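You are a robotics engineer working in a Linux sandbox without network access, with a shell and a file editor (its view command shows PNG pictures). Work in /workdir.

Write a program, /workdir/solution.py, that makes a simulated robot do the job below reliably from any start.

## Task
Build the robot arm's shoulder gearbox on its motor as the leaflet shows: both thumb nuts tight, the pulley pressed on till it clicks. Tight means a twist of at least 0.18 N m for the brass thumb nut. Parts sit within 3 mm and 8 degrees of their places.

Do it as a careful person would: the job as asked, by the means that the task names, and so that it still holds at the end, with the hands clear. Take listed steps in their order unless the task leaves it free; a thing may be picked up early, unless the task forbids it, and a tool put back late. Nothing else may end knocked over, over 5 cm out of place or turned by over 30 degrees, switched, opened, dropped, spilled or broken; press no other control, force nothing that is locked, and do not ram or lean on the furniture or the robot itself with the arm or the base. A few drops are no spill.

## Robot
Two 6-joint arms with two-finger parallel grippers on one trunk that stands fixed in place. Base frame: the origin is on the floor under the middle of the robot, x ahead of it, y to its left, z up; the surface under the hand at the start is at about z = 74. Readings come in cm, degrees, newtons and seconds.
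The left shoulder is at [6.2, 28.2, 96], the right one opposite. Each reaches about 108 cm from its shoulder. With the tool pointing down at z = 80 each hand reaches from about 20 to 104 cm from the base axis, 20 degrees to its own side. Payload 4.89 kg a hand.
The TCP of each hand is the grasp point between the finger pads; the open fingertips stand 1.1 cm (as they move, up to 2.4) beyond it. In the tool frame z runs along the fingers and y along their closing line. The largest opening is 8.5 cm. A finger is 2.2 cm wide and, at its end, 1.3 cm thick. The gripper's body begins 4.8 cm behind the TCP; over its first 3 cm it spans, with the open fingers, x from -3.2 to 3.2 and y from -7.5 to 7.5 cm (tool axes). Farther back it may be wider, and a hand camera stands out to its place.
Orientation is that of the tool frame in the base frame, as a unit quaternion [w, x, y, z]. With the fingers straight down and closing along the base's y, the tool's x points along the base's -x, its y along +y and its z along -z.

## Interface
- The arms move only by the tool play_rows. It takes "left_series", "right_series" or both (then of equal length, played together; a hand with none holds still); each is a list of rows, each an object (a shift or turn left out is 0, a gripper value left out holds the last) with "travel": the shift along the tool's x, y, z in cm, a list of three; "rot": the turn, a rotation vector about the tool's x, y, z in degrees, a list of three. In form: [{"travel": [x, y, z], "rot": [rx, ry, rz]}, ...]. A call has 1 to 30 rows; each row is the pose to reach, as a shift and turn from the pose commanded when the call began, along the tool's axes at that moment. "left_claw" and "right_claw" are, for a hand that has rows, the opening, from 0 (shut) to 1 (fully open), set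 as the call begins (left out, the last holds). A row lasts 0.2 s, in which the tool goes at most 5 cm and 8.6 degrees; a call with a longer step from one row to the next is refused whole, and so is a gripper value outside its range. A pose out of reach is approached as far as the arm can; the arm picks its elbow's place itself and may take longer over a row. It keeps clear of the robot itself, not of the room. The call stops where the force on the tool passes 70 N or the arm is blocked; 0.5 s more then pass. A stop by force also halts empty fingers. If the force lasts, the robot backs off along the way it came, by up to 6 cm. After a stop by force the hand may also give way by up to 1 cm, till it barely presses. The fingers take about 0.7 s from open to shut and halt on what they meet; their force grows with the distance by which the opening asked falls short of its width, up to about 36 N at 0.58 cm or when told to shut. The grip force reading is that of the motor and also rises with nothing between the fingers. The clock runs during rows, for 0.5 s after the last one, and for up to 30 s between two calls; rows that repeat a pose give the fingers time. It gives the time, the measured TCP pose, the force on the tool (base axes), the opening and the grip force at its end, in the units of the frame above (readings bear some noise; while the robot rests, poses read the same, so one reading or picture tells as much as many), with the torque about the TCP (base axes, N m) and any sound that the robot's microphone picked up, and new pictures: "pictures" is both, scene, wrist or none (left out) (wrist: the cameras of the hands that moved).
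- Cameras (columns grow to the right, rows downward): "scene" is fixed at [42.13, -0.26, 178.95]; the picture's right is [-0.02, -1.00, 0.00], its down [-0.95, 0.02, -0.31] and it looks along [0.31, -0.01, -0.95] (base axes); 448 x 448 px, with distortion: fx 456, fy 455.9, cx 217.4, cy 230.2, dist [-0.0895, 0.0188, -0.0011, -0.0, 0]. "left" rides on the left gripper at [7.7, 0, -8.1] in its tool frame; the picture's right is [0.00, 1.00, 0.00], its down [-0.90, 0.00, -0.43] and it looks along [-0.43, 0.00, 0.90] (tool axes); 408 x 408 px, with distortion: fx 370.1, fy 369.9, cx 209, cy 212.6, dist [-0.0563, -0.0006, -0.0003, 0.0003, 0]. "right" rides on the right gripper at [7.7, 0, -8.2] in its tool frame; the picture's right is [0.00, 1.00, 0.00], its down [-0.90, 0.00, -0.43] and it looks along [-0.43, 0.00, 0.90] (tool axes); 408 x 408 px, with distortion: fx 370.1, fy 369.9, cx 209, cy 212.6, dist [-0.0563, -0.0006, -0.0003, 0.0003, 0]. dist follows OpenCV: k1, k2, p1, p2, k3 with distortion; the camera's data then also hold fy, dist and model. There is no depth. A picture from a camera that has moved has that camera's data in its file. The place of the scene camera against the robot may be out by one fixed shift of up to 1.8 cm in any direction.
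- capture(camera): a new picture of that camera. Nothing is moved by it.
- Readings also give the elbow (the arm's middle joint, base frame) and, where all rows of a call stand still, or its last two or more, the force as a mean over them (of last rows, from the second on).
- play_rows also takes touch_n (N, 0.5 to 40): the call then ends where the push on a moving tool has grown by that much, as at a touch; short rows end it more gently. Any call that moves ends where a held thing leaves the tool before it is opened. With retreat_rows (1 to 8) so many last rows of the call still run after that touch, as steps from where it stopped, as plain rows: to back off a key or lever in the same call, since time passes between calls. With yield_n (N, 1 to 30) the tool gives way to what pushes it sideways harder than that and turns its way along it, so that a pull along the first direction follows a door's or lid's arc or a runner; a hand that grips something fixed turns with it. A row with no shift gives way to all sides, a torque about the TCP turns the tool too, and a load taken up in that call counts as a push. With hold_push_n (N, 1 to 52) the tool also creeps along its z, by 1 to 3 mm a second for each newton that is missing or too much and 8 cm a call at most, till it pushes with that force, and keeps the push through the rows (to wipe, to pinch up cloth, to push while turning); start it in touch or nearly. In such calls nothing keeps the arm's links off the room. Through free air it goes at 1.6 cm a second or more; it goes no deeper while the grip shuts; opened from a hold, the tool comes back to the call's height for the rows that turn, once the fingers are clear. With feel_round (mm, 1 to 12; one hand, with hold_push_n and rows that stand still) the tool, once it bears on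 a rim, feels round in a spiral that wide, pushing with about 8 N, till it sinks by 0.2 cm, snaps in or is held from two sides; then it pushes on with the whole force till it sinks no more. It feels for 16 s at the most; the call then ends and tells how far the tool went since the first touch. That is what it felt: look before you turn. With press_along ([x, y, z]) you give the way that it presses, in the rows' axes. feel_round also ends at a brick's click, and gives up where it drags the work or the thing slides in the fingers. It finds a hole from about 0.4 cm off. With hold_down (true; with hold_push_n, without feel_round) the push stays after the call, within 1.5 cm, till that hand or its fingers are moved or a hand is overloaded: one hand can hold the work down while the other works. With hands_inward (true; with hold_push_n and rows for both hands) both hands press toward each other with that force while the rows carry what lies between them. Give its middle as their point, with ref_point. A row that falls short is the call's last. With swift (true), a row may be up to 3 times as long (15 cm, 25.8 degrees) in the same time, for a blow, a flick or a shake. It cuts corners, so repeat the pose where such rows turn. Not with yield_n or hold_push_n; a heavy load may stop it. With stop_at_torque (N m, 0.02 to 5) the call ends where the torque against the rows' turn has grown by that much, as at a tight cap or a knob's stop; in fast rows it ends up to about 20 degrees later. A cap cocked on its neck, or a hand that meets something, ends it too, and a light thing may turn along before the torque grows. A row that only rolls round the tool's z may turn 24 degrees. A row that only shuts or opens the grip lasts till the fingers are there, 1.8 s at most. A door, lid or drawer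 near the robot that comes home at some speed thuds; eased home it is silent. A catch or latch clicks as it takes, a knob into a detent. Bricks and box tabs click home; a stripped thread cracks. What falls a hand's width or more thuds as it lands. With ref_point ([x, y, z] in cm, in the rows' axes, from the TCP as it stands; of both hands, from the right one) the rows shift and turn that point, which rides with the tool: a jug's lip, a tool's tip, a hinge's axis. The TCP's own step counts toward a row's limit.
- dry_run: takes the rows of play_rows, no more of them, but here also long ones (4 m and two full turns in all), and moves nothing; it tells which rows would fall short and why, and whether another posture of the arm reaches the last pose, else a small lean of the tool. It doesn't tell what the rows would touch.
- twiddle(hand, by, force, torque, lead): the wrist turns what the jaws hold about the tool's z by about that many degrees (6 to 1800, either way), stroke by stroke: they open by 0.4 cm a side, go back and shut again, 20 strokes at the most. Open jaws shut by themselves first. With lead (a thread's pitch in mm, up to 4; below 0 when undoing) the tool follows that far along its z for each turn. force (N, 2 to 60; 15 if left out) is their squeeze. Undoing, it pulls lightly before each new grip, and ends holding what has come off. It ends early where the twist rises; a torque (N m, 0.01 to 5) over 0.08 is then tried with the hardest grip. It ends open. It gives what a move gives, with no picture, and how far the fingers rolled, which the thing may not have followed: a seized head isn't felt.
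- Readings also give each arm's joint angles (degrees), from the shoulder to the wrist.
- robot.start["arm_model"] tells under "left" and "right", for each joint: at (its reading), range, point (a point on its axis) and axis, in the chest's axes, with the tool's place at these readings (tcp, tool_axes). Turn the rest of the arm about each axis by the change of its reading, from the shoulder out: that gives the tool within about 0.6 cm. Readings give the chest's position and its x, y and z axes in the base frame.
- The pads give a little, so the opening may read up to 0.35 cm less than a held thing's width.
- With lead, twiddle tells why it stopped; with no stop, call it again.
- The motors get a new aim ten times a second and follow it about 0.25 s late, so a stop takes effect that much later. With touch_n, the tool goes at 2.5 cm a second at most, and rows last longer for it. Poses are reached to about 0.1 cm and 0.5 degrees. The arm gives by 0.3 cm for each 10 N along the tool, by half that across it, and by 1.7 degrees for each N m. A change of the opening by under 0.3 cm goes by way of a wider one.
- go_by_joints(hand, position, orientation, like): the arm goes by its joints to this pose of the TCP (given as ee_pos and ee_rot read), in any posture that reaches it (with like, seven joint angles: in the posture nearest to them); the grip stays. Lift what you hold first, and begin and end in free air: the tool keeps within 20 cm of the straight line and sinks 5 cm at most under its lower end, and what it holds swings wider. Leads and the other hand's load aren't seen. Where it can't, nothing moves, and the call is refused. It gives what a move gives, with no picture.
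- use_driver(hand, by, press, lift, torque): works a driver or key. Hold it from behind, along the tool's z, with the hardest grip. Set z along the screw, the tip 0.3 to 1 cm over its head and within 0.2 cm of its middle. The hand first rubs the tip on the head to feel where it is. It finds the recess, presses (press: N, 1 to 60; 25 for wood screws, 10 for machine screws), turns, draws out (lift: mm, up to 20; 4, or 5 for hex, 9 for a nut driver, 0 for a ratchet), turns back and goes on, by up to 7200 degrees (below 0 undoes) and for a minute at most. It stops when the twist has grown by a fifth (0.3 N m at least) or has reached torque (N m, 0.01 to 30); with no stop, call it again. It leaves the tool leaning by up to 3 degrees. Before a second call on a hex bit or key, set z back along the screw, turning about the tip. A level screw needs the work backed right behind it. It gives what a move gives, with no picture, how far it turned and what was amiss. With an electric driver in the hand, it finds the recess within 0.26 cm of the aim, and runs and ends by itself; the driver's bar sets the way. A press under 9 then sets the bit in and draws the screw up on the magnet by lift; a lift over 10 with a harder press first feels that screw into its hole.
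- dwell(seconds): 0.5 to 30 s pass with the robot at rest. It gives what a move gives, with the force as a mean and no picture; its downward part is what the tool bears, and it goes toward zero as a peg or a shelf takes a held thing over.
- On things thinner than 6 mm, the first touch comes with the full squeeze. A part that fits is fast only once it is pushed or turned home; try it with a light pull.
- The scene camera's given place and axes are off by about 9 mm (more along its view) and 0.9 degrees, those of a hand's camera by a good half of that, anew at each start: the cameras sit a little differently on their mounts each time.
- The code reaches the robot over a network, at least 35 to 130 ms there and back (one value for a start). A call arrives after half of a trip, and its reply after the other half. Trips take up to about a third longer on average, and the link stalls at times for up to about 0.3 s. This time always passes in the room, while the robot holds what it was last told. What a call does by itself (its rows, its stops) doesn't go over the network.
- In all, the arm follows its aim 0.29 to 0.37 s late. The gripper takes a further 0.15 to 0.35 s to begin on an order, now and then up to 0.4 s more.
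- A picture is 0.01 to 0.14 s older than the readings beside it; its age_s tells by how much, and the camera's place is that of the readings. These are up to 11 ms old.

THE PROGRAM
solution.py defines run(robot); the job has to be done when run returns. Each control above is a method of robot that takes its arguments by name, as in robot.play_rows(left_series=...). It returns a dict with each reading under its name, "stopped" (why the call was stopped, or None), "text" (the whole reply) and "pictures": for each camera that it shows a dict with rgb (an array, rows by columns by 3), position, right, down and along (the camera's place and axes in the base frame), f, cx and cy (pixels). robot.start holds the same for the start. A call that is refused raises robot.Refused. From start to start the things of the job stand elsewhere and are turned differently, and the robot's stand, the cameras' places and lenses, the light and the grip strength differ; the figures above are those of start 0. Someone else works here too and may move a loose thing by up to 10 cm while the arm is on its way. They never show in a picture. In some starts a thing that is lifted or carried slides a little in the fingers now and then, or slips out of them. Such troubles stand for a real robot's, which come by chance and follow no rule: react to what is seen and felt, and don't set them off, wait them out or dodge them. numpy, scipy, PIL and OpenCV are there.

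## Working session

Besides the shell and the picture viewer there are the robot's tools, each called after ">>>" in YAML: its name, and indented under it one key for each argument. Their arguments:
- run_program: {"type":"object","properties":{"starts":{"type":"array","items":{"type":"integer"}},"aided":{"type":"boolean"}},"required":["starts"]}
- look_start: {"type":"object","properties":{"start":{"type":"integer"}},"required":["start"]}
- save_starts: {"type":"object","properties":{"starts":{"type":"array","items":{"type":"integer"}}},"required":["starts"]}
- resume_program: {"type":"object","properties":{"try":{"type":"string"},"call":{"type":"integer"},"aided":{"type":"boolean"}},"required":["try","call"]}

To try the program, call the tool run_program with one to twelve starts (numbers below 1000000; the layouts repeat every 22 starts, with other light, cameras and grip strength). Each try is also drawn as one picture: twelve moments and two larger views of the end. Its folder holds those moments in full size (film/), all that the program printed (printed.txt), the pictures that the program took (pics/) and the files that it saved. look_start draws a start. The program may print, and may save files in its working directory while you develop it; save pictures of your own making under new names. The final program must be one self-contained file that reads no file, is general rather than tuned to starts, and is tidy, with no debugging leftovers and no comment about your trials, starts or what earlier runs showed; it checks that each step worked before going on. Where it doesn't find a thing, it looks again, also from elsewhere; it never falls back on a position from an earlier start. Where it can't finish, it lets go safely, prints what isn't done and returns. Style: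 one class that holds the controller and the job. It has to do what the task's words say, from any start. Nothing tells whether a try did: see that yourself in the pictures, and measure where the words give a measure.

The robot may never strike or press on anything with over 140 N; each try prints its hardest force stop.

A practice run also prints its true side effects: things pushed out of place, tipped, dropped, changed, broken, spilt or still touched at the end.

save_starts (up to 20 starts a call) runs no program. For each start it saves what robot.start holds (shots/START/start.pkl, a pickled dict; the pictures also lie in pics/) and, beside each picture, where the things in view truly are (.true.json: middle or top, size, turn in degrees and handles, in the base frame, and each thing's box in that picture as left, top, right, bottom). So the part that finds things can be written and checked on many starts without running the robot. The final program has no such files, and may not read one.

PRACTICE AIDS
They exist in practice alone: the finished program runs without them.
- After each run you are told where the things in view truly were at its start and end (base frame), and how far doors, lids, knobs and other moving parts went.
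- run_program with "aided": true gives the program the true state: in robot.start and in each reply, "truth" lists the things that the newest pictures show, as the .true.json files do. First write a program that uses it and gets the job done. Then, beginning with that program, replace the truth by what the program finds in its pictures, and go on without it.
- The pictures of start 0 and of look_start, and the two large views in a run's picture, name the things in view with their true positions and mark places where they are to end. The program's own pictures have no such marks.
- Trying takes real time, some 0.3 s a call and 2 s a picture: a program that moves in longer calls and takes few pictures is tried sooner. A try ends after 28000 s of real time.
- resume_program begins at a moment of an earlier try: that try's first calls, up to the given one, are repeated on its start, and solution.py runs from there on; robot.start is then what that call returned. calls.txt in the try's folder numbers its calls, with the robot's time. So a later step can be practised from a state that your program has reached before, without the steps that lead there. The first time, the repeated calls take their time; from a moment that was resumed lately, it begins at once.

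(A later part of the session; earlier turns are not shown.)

View /tmp/m.png

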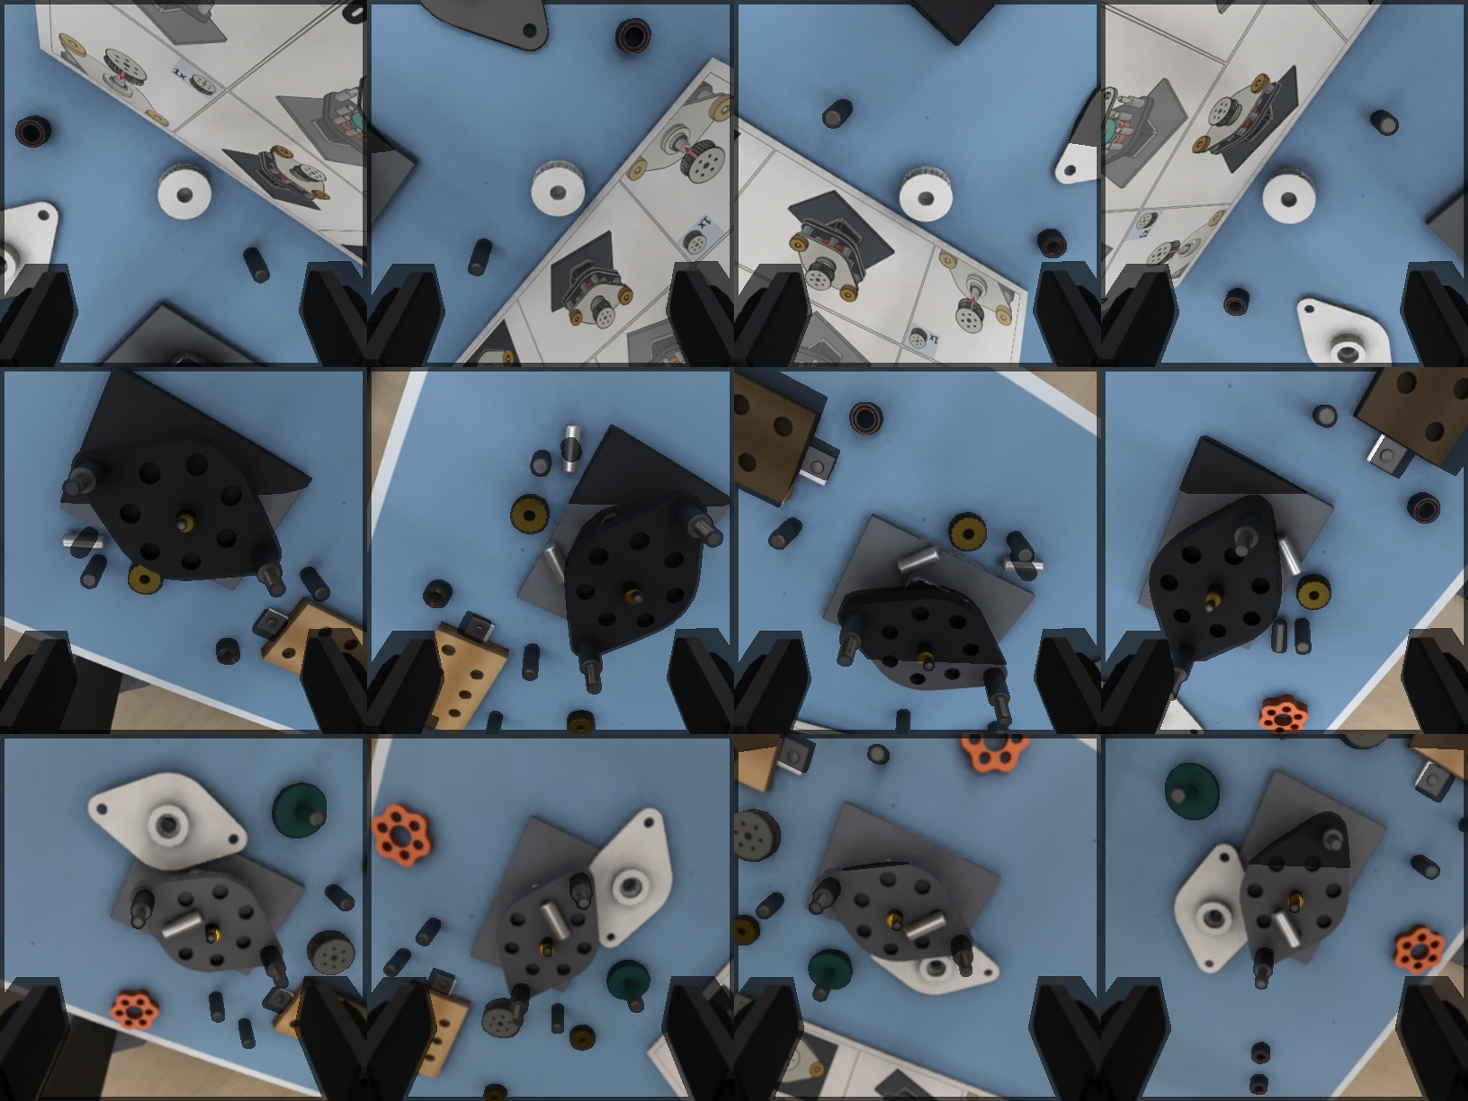

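```bash
cd /workdir/dev; ls; wc -l a_head.py b_parts.py c_class.py d_stock.py e_job.py; cat a_head.py
```

```text
W0.pkl
a_head.py
b_parts.py
base.py
build.sh
c_class.py
cal1.py
col.py
collect.py
core.py
d_stock.py
det.py
digest.py
drops.py
e_job.py
edit.py
geo.py
geo2.py
geo3.py
harness.py
mock.py
mont.py
old
old2
old3
rot.py
t1.py
t10.py
t11.py
t12.py
t13.py
t14.py
t15.py
t16.py
t17.py
t18.py
t19.py
t2.py
t3.py
t4.py
t5.py
t6.py
t7.py
t8.py
t9.py
truth.py
vis.py
x1.py
x10.py
x11.py
x12.py
x2.py
x3.py
x4.py
x5.py
x6.py
x7.py
x8.py
x9.py
  146 a_head.py
  347 b_parts.py
  323 c_class.py
  154 d_stock.py
  419 e_job.py
 1389 total
"""Builds the shoulder gearbox on its motor, following the leaflet. Units: cm, degrees, N."""
from types import SimpleNamespace as Record

import cv2
import numpy as np
from scipy import ndimage
from scipy.optimize import least_squares
from scipy.spatial import cKDTree
from scipy.spatial.distance import cdist
from scipy.spatial.transform import Rotation

HANDS = ("left", "right")
UP = np.array([0.0, 0.0, 1.0])
TABLE_Z = 74.0

# The arm: shoulder-to-wrist length in use, the wrist's offsets, and the last joint's range in use.
ARM_LENGTH, WRIST_SIDE, WRIST_STEP, TOOL_LENGTH, ROLL_RANGE = 81.0, 13.4, 10.0, 24.2, 166.0
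WRIST_RADIUS, CARRY_STEP = 6.5, 2.0
FULL_OPENING, JITTER, COMPLIANCE = 8.5, 0.055, np.array([0.015, 0.015, 0.03])
TOOL_DOWN = np.diag([-1.0, 1.0, -1.0])
CAMERA_PLACE = np.array([7.7, 0.0, -8.1])
CAMERA_AXES = Rotation.from_euler("zy", [90.0, -25.52], degrees=True).as_matrix()

# The motor. Heights count from the top of its plate, angles from the direction of its cam.
PLATE_HEIGHT, CAM_OFFSET, RING_RADIUS, HOLE_RADIUS, STUD_RADIUS = 6.4, 0.3, 3.2, 0.63, 5.8
CAM_TIP, STANDOFF_TOP, COVER_TOP, BOSS_TOP, STUD_TOP, SHAFT_TOP = 1.9, 2.4, 3.0, 4.0, 4.3, 6.0
PIN_FOOT, ROTOR_FOOT, BEARING_FOOT, PULLEY_FOOT = -1.0, 0.45, 3.35, 4.78
THREAD_LENGTH, THREAD_PITCH, NUT_TORQUE = 0.75, 0.125, 0.3
BASE_HEIGHT, BLOCK_HEIGHT = 1.0, 2.1
SIXTHS = np.arange(6) * 60.0


def turn(axis, degrees):
    return Rotation.from_euler(axis, degrees, degrees=True).as_matrix()


def spin(vector):
    """The rotation matrix of a rotation vector in degrees."""
    return Rotation.from_rotvec(vector, degrees=True).as_matrix()


def spin_of(matrix):
    return Rotation.from_matrix(matrix).as_rotvec(degrees=True)


def attitude(yaw, lean=0.0):
    """The tool's axes. A negative lean points the fingers away from the camera's side."""
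    return turn("z", yaw) @ turn("y", lean) @ TOOL_DOWN


def wrap(angle, period=360.0):
    return (angle + period / 2) % period - period / 2


def polar(radius, angle, z=0.0):
    radius, angle, z = np.broadcast_arrays(radius, np.radians(angle), z)
    return np.stack([radius * np.cos(angle), radius * np.sin(angle), z], -1)


def unit(vector):
    return vector / np.linalg.norm(vector, axis=-1, keepdims=True)


def fingertip(opening):
    """How far the fingertips stand beyond the TCP."""
    return float(np.interp(opening, [0.0, 1.7, 3.46, 5.13, 6.82, 8.5], [2.39, 2.42, 2.33, 2.08, 1.68, 1.1]))


def hand_boxes(opening, inner=None):
    """The hand as boxes (low corner, high corner) in the tool frame; y stands for both sides."""
    half, tip = opening / 2, fingertip(opening)
    gap = half if inner is None else inner / 2
    return np.array([
        [[-1.1, gap, tip - 4.0], [1.1, half + 1.35, fingertip(2 * gap)]],
        [[-1.5, gap, tip - 6.5], [1.5, half + 3.1, tip - 4.0]],
        [[-1.7, 5.3, -9.5], [1.7, 7.5, -3.2]],
        [[-2.2, 0.0, -10.0], [2.2, 7.5, -4.8]],
        [[-5.7, 0.0, -13.0], [9.8, 2.0, -8.1]],
        [[-5.0, 0.0, -32.0], [5.0, 5.0, -10.0]],
    ])


def circles(centres, radius, count, outward=True):
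    """Points on level circles, and their normals."""
    normals = polar(1.0, np.arange(count) * 360.0 / count)
    centres = np.reshape(centres, (-1, 1, 3)).astype(float)
    points = (centres + radius * normals).reshape(-1, 3)
    return points, np.tile(normals if outward else -normals, (len(centres), 1))


def project(view, points):
    """Pixels of points of the base frame."""
    local = (np.asarray(points) - view.position) @ view.axes
    depth = np.maximum(local[..., 2], 0.1)
    x, y = np.clip(local[..., 0] / depth, -1.5, 1.5), np.clip(local[..., 1] / depth, -1.5, 1.5)
    k1, k2, p1, p2, k3 = view.dist
    r = x * x + y * y
    gain = 1 + r * (k1 + r * (k2 + r * k3))
    u = x * gain + 2 * p1 * x * y + p2 * (r + 2 * x * x)
    v = y * gain + p1 * (r + 2 * y * y) + 2 * p2 * x * y
    return np.stack([u, v], -1) * view.focal + view.centre


def sample(image, pixels):
    return ndimage.map_coordinates(image, [pixels[..., 1], pixels[..., 0]], order=1, mode="nearest")


def find_edges(view, image, points, normals, reach, ridge=False):
    """Near each model point, the pixel where the image falls most steeply along the normal
    (or peaks, for a ridge). Gives the pixels, the normals in the picture and the contrasts."""
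    pixels = project(view, points)
    tangent = unit(project(view, points + 0.01 * np.cross(UP, normals)) - pixels)
    across = np.stack([tangent[:, 1], -tangent[:, 0]], -1)
    across *= np.sign(((project(view, points + 0.01 * normals) - pixels) * across).sum(1))[:, None]
    steps = np.arange(-reach - 3, reach + 3.01, 0.25)
    profile = sample(image, pixels[:, None] + steps[None, :, None] * across[:, None])
    if ridge:
        response = -64 * ndimage.gaussian_filter1d(profile, 6, axis=1, order=2, mode="nearest")
    else:
        response = -4 * ndimage.gaussian_filter1d(profile, 3, axis=1, order=1, mode="nearest")
    best, each = response[:, 12:-12].argmax(1) + 12, np.arange(len(points))
    before, peak, after = (response[each, best + k] for k in (-1, 0, 1))
    good = (peak >= before) & (peak >= after) & (peak > 0) & (sample(view.clear, pixels) > 0.99)
    shift = steps[best] + good * 0.125 * (before - after) / np.minimum(before - 2 * peak + after, -1e-9)
    return pixels + shift[:, None] * across, across, peak * good


def level_grid(centre, half, cell):
    """A square of points on a level plane, indexed by x and y."""
    ticks = np.arange(-round(half / cell), round(half / cell) + 1) * cell
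    x, y = np.meshgrid(ticks, ticks, indexing="ij")
    return np.asarray(centre) + np.stack([x, y, 0 * x], -1)


def largest(mask):
    """The largest connected piece of a mask."""
    labels, count = ndimage.label(mask)
    return labels == 1 + np.argmax(np.bincount(labels.ravel(), minlength=2)[1:])


def convex(mask):
    """The convex hull of a mask."""
    hull = cv2.convexHull(cv2.findNonZero(mask.astype(np.uint8)))
    return cv2.fillConvexPoly(np.zeros(mask.shape, np.uint8), hull, 1) > 0
```

```bash
cd /workdir/dev; cat b_parts.py
```

```text
def joined(*outlines):
    return tuple(np.concatenate(arrays) for arrays in zip(*outlines))


def lozenge(middle, end, z):
    """The outline of the cover or of the motor's plate: a middle circle tapering to two ends."""
    flank = np.degrees(np.arccos((middle - end) / STUD_RADIUS))
    share = np.linspace(0.0, 1.0, 8)[1:-1, None]
    points, normals = [], []
    for angle in np.arange(0.0, 360.0, 15.0):
        at_end = abs(wrap(angle, 180.0)) < flank
        centre = [np.sign(np.cos(np.radians(angle))) * STUD_RADIUS * at_end, 0.0, z]
        points.append([centre + polar(end if at_end else middle, angle)])
        normals.append([polar(1.0, angle)])
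    for angle in (flank, -flank, 180 + flank, 180 - flank):
        tip = polar(end, angle, z) + [np.sign(np.cos(np.radians(angle))) * STUD_RADIUS, 0.0, 0.0]
        points.append(share * tip + (1 - share) * polar(middle, angle, z))
        normals.append(np.tile(polar(1.0, angle), (len(share), 1)))
    return np.concatenate(points), np.concatenate(normals)


def lobes(z):
    """The outline of the six-lobed disc: a cycloid less the radius of the ring pins."""
    t = np.arange(72) * 5.0
    path = polar(RING_RADIUS, t, z) + polar(CAM_OFFSET, 7 * t)
    normals = unit(polar(RING_RADIUS, t) + polar(7 * CAM_OFFSET, 7 * t))
    return path - 0.68 * normals, normals


def bar(length, width, z):
    """The outline of a rectangle that lies along x."""
    sides = [([x, s * width / 2, z], [0.0, s, 0.0]) for x in np.linspace(-0.42, 0.42, 10) * length for s in (1, -1)]
    ends = [([s * length / 2, y, z], [s, 0.0, 0.0]) for y in np.linspace(-0.3, 0.3, 6) * width for s in (1, -1)]
    return tuple(np.array(column) for column in zip(*(sides + ends)))


def column(x, radius, low, high):
    """Points on an upright cylinder that stands at x."""
    heights = np.linspace(low, high, int((high - low) / 0.7) + 2)
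    return circles([[x, 0.0, z] for z in heights], radius, int(8 + 8 * radius))[0]


def slab(length, width, low, high):
    """Points on the bottom and the top of a box that lies along x."""
    x, y = (np.linspace(-size / 2, size / 2, int(size / 0.7) + 2) for size in (length, width))
    return np.stack(np.meshgrid(x, y, [low, high]), -1).reshape(-1, 3)


def upright(colours, radius, width, grip, face, body, shape=None, tint=None, least=0.55, period=0, across=None):
    """A kind of loose part; its place is the middle of its foot. Its face is matched in the colours, from the score
    least on. Its body, and its shape as the first colour shows it, are made of convex pieces; period is the turn
    that makes it look the same. The fingers close on width, with their tips grip over the foot, and in the
    direction across if that is given."""
    return Record(colours=colours, radius=radius, width=width, grip=grip, face=face, body=body, shape=shape or body,
                  tint=tint or colours[0], least=least, period=period, across=across, tilt=0.0, foot=np.zeros(3))


def tipped(kind, tilt, pivot, grip, back, then, **changes):
    """The part tilted about its y axis, with the point pivot of its axis over its place. Taken at back along its
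    x axis and turned in the air, it is set down as the kind then."""
    spec, axes = PARTS[kind], turn("y", tilt)
    foot = -pivot * axes[:, 2] * [1.0, 1.0, 0.0] - (np.concatenate(spec.body) @ axes[2]).min() * UP
    body = [foot + piece @ axes.T for piece in spec.body]
    pose = dict(tilt=tilt, foot=foot, body=body, shape=body, grip=grip, back=back, then=then, face=None,
                radius=np.linalg.norm(np.concatenate(body)[:, :2], axis=1).max(),
                period=0 if tilt == 180 else 360, across=None if tilt == 180 else 90.0)
    return Record(**{**vars(spec), **pose, **changes})


PARTS = {
    "cover": upright(["white"], 7.0, 3.4, 0.8, least=0.6, period=180,
                     face=joined(lozenge(4.1, 1.2, 0.6), circles(polar(STUD_RADIUS, [0, 180], 0.6), 0.47, 16, False)),
                     body=[np.r_[lozenge(4.1, 1.2, 0.0)[0], lozenge(4.1, 1.2, 0.6)[0], column(0, 1.7, 0.6, 1.6)]]),
    "pulley": upright(["white"], 2.1, 4.2, 0.5, period=60,
                      face=joined(circles([0, 0, 1.8], 2.1, 72), circles(polar(1.15, SIXTHS, 1.8), 0.2, 6, False)),
                      body=[column(0, 2.1, 0.0, 1.8)], shape=[column(0, 2.1, 1.5, 1.8)]),
    "disc": upright(["orange", "lit orange"], 2.8, 5.1, 0.3, least=0.5, period=60, across=30.0,
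                    face=joined(lobes(1.2), circles([0, 0, 1.2], 1.03, 24, False),
                                circles(polar(1.7, SIXTHS, 1.2), 0.52, 12, False)),
                    body=[np.r_[lobes(0.0)[0], lobes(1.2)[0]]]),
    "rotor": upright(["teal"], 2.2, 1.2, 2.6, face=circles([0, 0, 1.4], 2.2, 48), shape=[column(0, 2.2, 0.8, 1.4)],
                     body=[column(0, 2.2, 0.8, 1.4), column(0, 1.9, 0.0, 0.8), column(0, 0.6, 1.4, 5.5)]),
    "nut": upright(["brass"], 1.4, 2.8, 0.4, face=circles([0, 0, 1.4], 1.35, 48),
                   body=[column(0, 1.4, 0.4, 1.4), column(0, 0.8, 0.0, 0.4)]),
    "bearing": upright(["red"], 1.0, 2.0, 0.5, face=circles([0, 0, 1.3], 0.81, 36),
                       body=[column(0, 1.0, 0.0, 1.3)], shape=[column(0, 0.95, 1.2, 1.3)]),
    "pin": upright(["steel", "white"], 0.6, 1.2, 2.45, least=0.75, face=circles([0, 0, 3.36], 0.54, 32),
                   body=[column(0, 0.6, 0.0, 3.4)], shape=[column(0, 0.6, 3.3, 3.4)], tint="bright"),
}
PARTS.update({
    "lying pin": tipped("pin", 90, 1.7, 0.2, 0.7, "pin", colours=["steel"], least=0.45, period=180,
                        face=bar(3.4, 0.95, 0.9), shape=[slab(3.3, 0.7, 0.9, 1.0)]),
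    "lying bearing": tipped("bearing", 90, 0.65, 0.2, 0.9, "bearing", tint="bright", period=180,
                            shape=[slab(1.3, 1.1, 1.6, 1.7)]),
    "lying nut": tipped("nut", 90, 0.9, 0.2, 0.7, "nut"),
    "lying pulley": tipped("pulley", 90, 0.9, 0.7, 0.7, "pulley", tint="bright"),
    "lying rotor": tipped("rotor", 113, 3.8, 0.2, 0.0, "rotor"),
    "leaning rotor": tipped("rotor", 57, 3.8, 2.0, 0.0, "rotor"),
    "inverted nut": tipped("nut", 180, 0.0, 0.2, 0.2, "lying nut"),
    "inverted pulley": tipped("pulley", 180, 0.0, 0.2, 0.0, "lying pulley"),
})
for k in ("lying rotor", "leaning rotor"):
    PARTS[k].shape = PARTS[k].body[:1]
BY_ITS_ENDS = Record(width=3.4, grip=0.75, across=0.0, period=180)
NEEDED = {"bearing": 2, "disc": 1, "pin": 7, "rotor": 1, "cover": 1, "nut": 2, "pulley": 1}
MOTOR_BODY = [
    np.concatenate([lozenge(4.5, 1.3, z)[0] for z in (0.0, -0.8, -1.6)]),
    column(0, 4.0, -PLATE_HEIGHT, -1.0), slab(16.0, 11.2, -PLATE_HEIGHT, BASE_HEIGHT - PLATE_HEIGHT),
    column(STUD_RADIUS, 0.7, 0.0, STANDOFF_TOP), column(STUD_RADIUS, 0.4, STANDOFF_TOP, STUD_TOP),
    column(-STUD_RADIUS, 0.7, 0.0, STANDOFF_TOP), column(-STUD_RADIUS, 0.4, STANDOFF_TOP, STUD_TOP),
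    column(0, 0.3, 0.0, CAM_TIP),
]
CELL = 0.15
REACH_LEANS, STAND_LEANS = (-10.0, -20.0, -30.0, 20.0, 30.0, 40.0, 50.0, 58.0), (50.0, -40.0)


def placed(points, thing):
    """Points of a thing's own frame in the base frame."""
    return thing.place + points @ turn("z", thing.yaw).T


def depth_in(mask):
    """How far each cell of the table's grid lies inside the mask; below 0 outside."""
    return CELL * (ndimage.distance_transform_edt(mask) - ndimage.distance_transform_edt(~mask))


def family(kind):
    """The name of a part, whichever way up it is."""
    return kind.split()[-1]


def margin(kind):
    """How far inside the table's mat a part must be: the white rim round it looks like lying pins."""
    return 0.8 if kind == "lying pin" else -1.0


def height_of(kind):
    return np.concatenate(PARTS[kind].body)[:, 2].max()


def ramp(value, zero, one):
    return np.clip((value - zero) / (one - zero), 0.0, 1.0)


def sort_colours(view):
    """The view, with its colours against the table's: masks for matching, shades for edges."""
    rgb = view.rgb + 4.0
    bluish = (rgb[..., 2] > 1.25 * rgb[..., 0]) & (rgb[..., 2] > rgb[..., 1]) & (view.clear > 0)
    table = np.median(rgb[bluish], 0) if bluish.sum() > 2000 else np.array([92.0, 120.0, 145.0])
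    red, green, blue = np.moveaxis(np.log(cv2.GaussianBlur(rgb, (0, 0), 0.8) / table), -1, 0)
    warm, verdant = red - blue, green - (red + blue) / 2
    grey = ramp(warm, 0.15, 0.35) * ramp(warm, 0.85, 0.7) * ramp(abs(verdant + 0.03), 0.13, 0.08)
    orange = ramp(warm, 1.0, 1.2) * ramp(verdant, 0.02, -0.05)
    view.masks = {
        "table": ramp(abs(warm), 0.2, 0.12) * ramp(abs(verdant), 0.12, 0.07),
        "steel": grey * ramp(red, -0.35, -0.1),
        "bright": grey * ramp(red, -0.08, 0.12),
        "white": grey * ramp(red, 0.15, 0.35),
        "orange": orange,
        "lit orange": orange * ramp(red, 0.15, 0.4),
        "brass": ramp(warm, 0.8, 1.1) * ramp(verdant, 0.1, 0.18),
        "teal": ramp(warm, 0.1, -0.1) * ramp(verdant, 0.12, 0.25),
        "red": ramp(warm, 0.25, 0.45) * ramp(warm, 1.4, 1.1) * ramp(verdant, -0.06, -0.13),
        "wood": ramp(warm, 0.7, 0.85) * ramp(warm, 1.45, 1.25) * ramp(abs(verdant - 0.02), 0.14, 0.09),
    }
    view.unclaimed = view.clear.copy()
    red, green, blue = np.moveaxis(100.0 * rgb / table, -1, 0)
    view.shades = {"steel": red, "white": red, "orange": red - 0.5 * blue, "brass": red - blue,
                   "teal": 1.5 * green - red - 0.5 * blue, "red": 2 * (red - green)}
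    return view


def stencil(kind, yaw, cell):
    """A filter that answers 1 where the part's face lies, turned by the yaw."""
    spec = PARTS[kind]
    points, normals = (array @ turn("z", yaw).T for array in spec.face)
    middle = int((spec.radius + 0.9) / cell)
    kernel = np.zeros((2 * middle + 1,) * 2, np.float32)
    taps = ((0.0, 1.0), (-0.48, -0.5), (0.48, -0.5)) if kind == "bearing" else ((-0.22, 1.0), (0.25, -1.0))
    for offset, weight in taps:
        at = (points + offset * normals)[:, :2] / cell + middle
        low, rest = np.floor(at).astype(int), at % 1.0
        for corner in ((0, 0), (0, 1), (1, 0), (1, 1)):
            np.add.at(kernel, tuple((low + corner).T), weight * (1 - abs(rest - corner)).prod(1) / len(points))
    return kernel


def overlay(views, grid, colours):
    """The colours' masks at the grid's points, as a mean over the views that see them, and the views' weight."""
    total, weight = np.zeros((len(colours),) + grid.shape[:2], np.float32), np.zeros(grid.shape[:2], np.float32)
    for view in views:
        u, v = np.moveaxis(project(view, grid).astype(np.float32), -1, 0)
        steep = -unit(grid - view.position)[..., 2]
        seen = cv2.remap(view.unclaimed, u, v, cv2.INTER_NEAREST) * ramp(steep, 0.5, 1.0).astype(np.float32) ** 2
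        weight += seen
        for layer, colour in zip(total, colours):
            layer += seen * cv2.remap(view.masks[colour].astype(np.float32), u, v, cv2.INTER_LINEAR)
    return total / np.maximum(weight, 1e-3), weight


def match(views, kind, grid, cell):
    """How well a part of the kind, standing at each of the grid's points, explains the views; and its yaw."""
    spec = PARTS[kind]
    masks, _ = overlay(views, grid + spec.face[0][0, 2] * UP, spec.colours)
    best, best_yaw = np.full(grid.shape[:2], -1.0, np.float32), np.zeros(grid.shape[:2])
    for yaw in np.arange(0.0, max(spec.period, 1), 4.0):
        kernel = stencil(kind, yaw, cell)
        score = np.max([cv2.filter2D(mask, -1, kernel, borderType=cv2.BORDER_CONSTANT) for mask in masks], 0)
        best_yaw[score > best] = yaw
        best = np.maximum(best, score)
    return best, best_yaw


def silhouette(view, pieces):
    """The pixels that convex pieces cover."""
    mask = np.zeros(view.clear.shape, np.uint8)
    for piece in filter(len, pieces):
        cv2.fillConvexPoly(mask, cv2.convexHull(project(view, piece).round().astype(np.int32)), 1)
    return mask


def claim(views, thing, body):
    """Keeps the outline of a known thing out of all later matches in these views."""
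    for view in views:
        view.unclaimed *= 1 - silhouette(view, [placed(piece, thing) for piece in body])


def claim_before(views, things, point):
    """Claims the things' narrow pieces, and of the wide ones, on which a part may lie, what is nearer than the point."""
    pieces = [placed(piece, thing) for thing, body in things for piece in body]
    for view in views:
        ray = unit(point - view.position)
        hiding = [piece if np.ptp(piece[:, :2], axis=0).min() < 4.6 else piece[(piece - point) @ ray < -1.5]
                  for piece in pieces]
        view.unclaimed *= 1 - cv2.dilate(silhouette(view, hiding), np.ones((3, 3), np.uint8))


def traces(views, kind, grid, heights):
    """Points over the grid at which two views or more show the tint of a part of the kind, the plainest first."""
    spec, cell = PARTS[kind], grid[1, 0, 0] - grid[0, 0, 0]
    spread = 0.4 * np.ptp(spec.shape[0][:, :2], axis=0).min() / cell
    volume = []
    for height in heights:
        layers = [overlay([view], grid + height * UP, [spec.tint]) for view in views]
        layers = np.sort([ndimage.gaussian_filter(masks[0] * (weight > 0.1), spread) for masks, weight in layers], 0)
        volume.append(layers[-2] * (1.0 + layers.mean(0)))
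    volume = np.array(volume)
    peaks = np.argwhere((volume == ndimage.maximum_filter(volume, (9, 11, 11))) & (volume > 0.1))
    return [grid[i, j] + heights[k] * UP for k, i, j in sorted(peaks, key=lambda peak: -volume[tuple(peak)])]


def fit_shape(views, kind, point):
    """Moves and turns a part about the point till its shape best covers what has its tint in the views."""
    spec = PARTS[kind]
    middle = np.concatenate(spec.shape).mean(0)
    window = point + column(0, PARTS[family(kind)].radius + 1.7, -1.0, 1.0)
    patches = []
    for view in views:
        tinted = cv2.morphologyEx(view.masks[spec.tint] * view.unclaimed, cv2.MORPH_CLOSE, np.ones((3, 3), np.uint8))
        patches.append(ndimage.binary_fill_holes(tinted > 0.4) * silhouette(view, [window]))

    def part_at(values):
        return Record(kind=kind, place=values[:3] - turn("z", values[3]) @ middle, yaw=values[3])

    def overlap(values):
        pieces = [placed(piece, part_at(values)) for piece in spec.shape]
        drawn = [silhouette(view, pieces) & (view.unclaimed > 0) for view in views]
        return (sum(np.count_nonzero(a & b) for a, b in zip(drawn, patches))
                / max(1, sum(np.count_nonzero(a | b) for a, b in zip(drawn, patches))))

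    fits = []
    for first in np.arange(0.0, max(spec.period, 1), 180.0):
        values = max((np.r_[point, first + yaw] for yaw in np.arange(0.0, min(max(spec.period, 1), 180), 15.0)), key=overlap)
        score = overlap(values)
        for step in (0.5, 0.25, 0.12, 0.06):
            moves = step * np.diag([1.0, 1.0, 2.0, 24.0])[:4 if spec.period else 3]
            while True:
                best, at = max(((overlap(at), at) for at in values + np.r_[moves, -moves]), key=lambda pair: pair[0])
                if best <= score:
                    break
                score, values = best, at
        fits.append(Record(**vars(part_at(values)), score=score))
    return max(fits, key=lambda part: part.score)


def measure(view, kind, place, yaw):
    """Fits a part's face to the edges in the view. Gives place, yaw and the share of the outline that fits."""
    spec = PARTS[kind]
    points, normals = spec.face

    def outline(values):
        return placed(points + values[3] * normals, Record(place=np.r_[values[:2], place[2]], yaw=values[2]))

    def misfit(values):
        errors = ((project(view, outline(values)) - pixels) * across).sum(1) * weight
        return np.r_[errors, (values[2] - yaw) * (0.01 if spec.period else 100.0), values[3] * 10.0]

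    values = np.r_[place[:2], yaw, 0.0]
    for reach in (4.0, 2.5, 1.5):
        pixels, across, contrast = find_edges(view, view.shades[spec.colours[0]], outline(values),
                                              normals @ turn("z", values[2]).T, reach, ridge=kind == "bearing")
        weight = np.clip(contrast / max(np.percentile(contrast, 75), 1e-6), 0.0, 1.0)
        values = least_squares(misfit, values, loss="soft_l1", f_scale=0.4).x
    share = np.mean((weight > 0.15) & (abs(misfit(values)[:-2]) < 0.8 * weight))
    return np.r_[values[:2], place[2]], values[2], share


def sight(view, kind, place, reach):
    """The best match for a part within the reach of a place, with its score, measured."""
    grid = level_grid(place, PARTS[kind].radius + reach + 1.5, 0.1)
    score, yaws = match([view], kind, grid, 0.1)
    score[np.linalg.norm(grid - place, axis=2) > reach] = -1.0
    cell = np.unravel_index(score.argmax(), score.shape)
    place, yaw, share = measure(view, kind, grid[cell], yaws[cell])
    return Record(kind=kind, place=place, yaw=yaw, score=score[cell], share=share)


def clearance(points, position, axes, boxes):
    """The least distance from the hand's boxes to the points that stand higher than its lowest corner."""
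    tips = np.array([[x, 0.0, boxes[0, 1, 2]] for x in (-1.1, 1.1)])
    local = (points[points[:, 2] > (position + tips @ axes.T)[:, 2].min() - 0.05] - position) @ axes
    local[:, 1] = abs(local[:, 1])
    outside = np.maximum(boxes[:, None, 0] - local, local - boxes[:, None, 1])
    return np.min(np.linalg.norm(np.maximum(outside, 0.0), axis=2) + np.minimum(outside.max(2), 0.0), initial=9.0)


def grip_pose(hold, place, yaw, lean=0.0):
    """The tool's pose when it holds a part that stands at the place. A leant tool holds by its lowest corner."""
    axes, along = attitude(yaw, lean), np.clip(-lean / 42.0, -1.0, 1.0)
    height = hold.grip + (1.1 - abs(along)) * abs(np.sin(np.radians(lean)))
    return place + height * UP - axes @ [along, 0.0, fingertip(hold.width)], axes


def find_drive_pins(view, foot):
    """The turn of a held rotor that is seen from the side, and how far it beats any other turn."""
    side = unit(np.cross(UP, foot - view.position))
    slope = np.linalg.norm([ndimage.gaussian_filter(np.log(layer + 20.0), 0.9, order=(0, 1))
                            for layer in np.moveaxis(view.rgb, -1, 0)], axis=0)
    yaws = np.arange(0.0, 60.0, 0.25)
    flanks = np.array([edge * side + z * UP for edge in (-0.19, 0.19) for z in (0.15, 0.3, 0.45, 0.6)])
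    points = foot + polar(1.7, yaws[:, None] + np.arange(6) * 60.0)[:, :, None] + flanks
    score = np.max([np.sqrt(sample(slope, project(view, points + shift * side + lift * UP))).mean((1, 2))
                    for shift in np.arange(-0.3, 0.31, 0.02) for lift in np.arange(-0.3, 0.31, 0.1)], 0)
    yaw = yaws[score.argmax()]
    return yaw, score.max() / score[abs(wrap(yaws - yaw, 60.0)) > 6.0].max()
```

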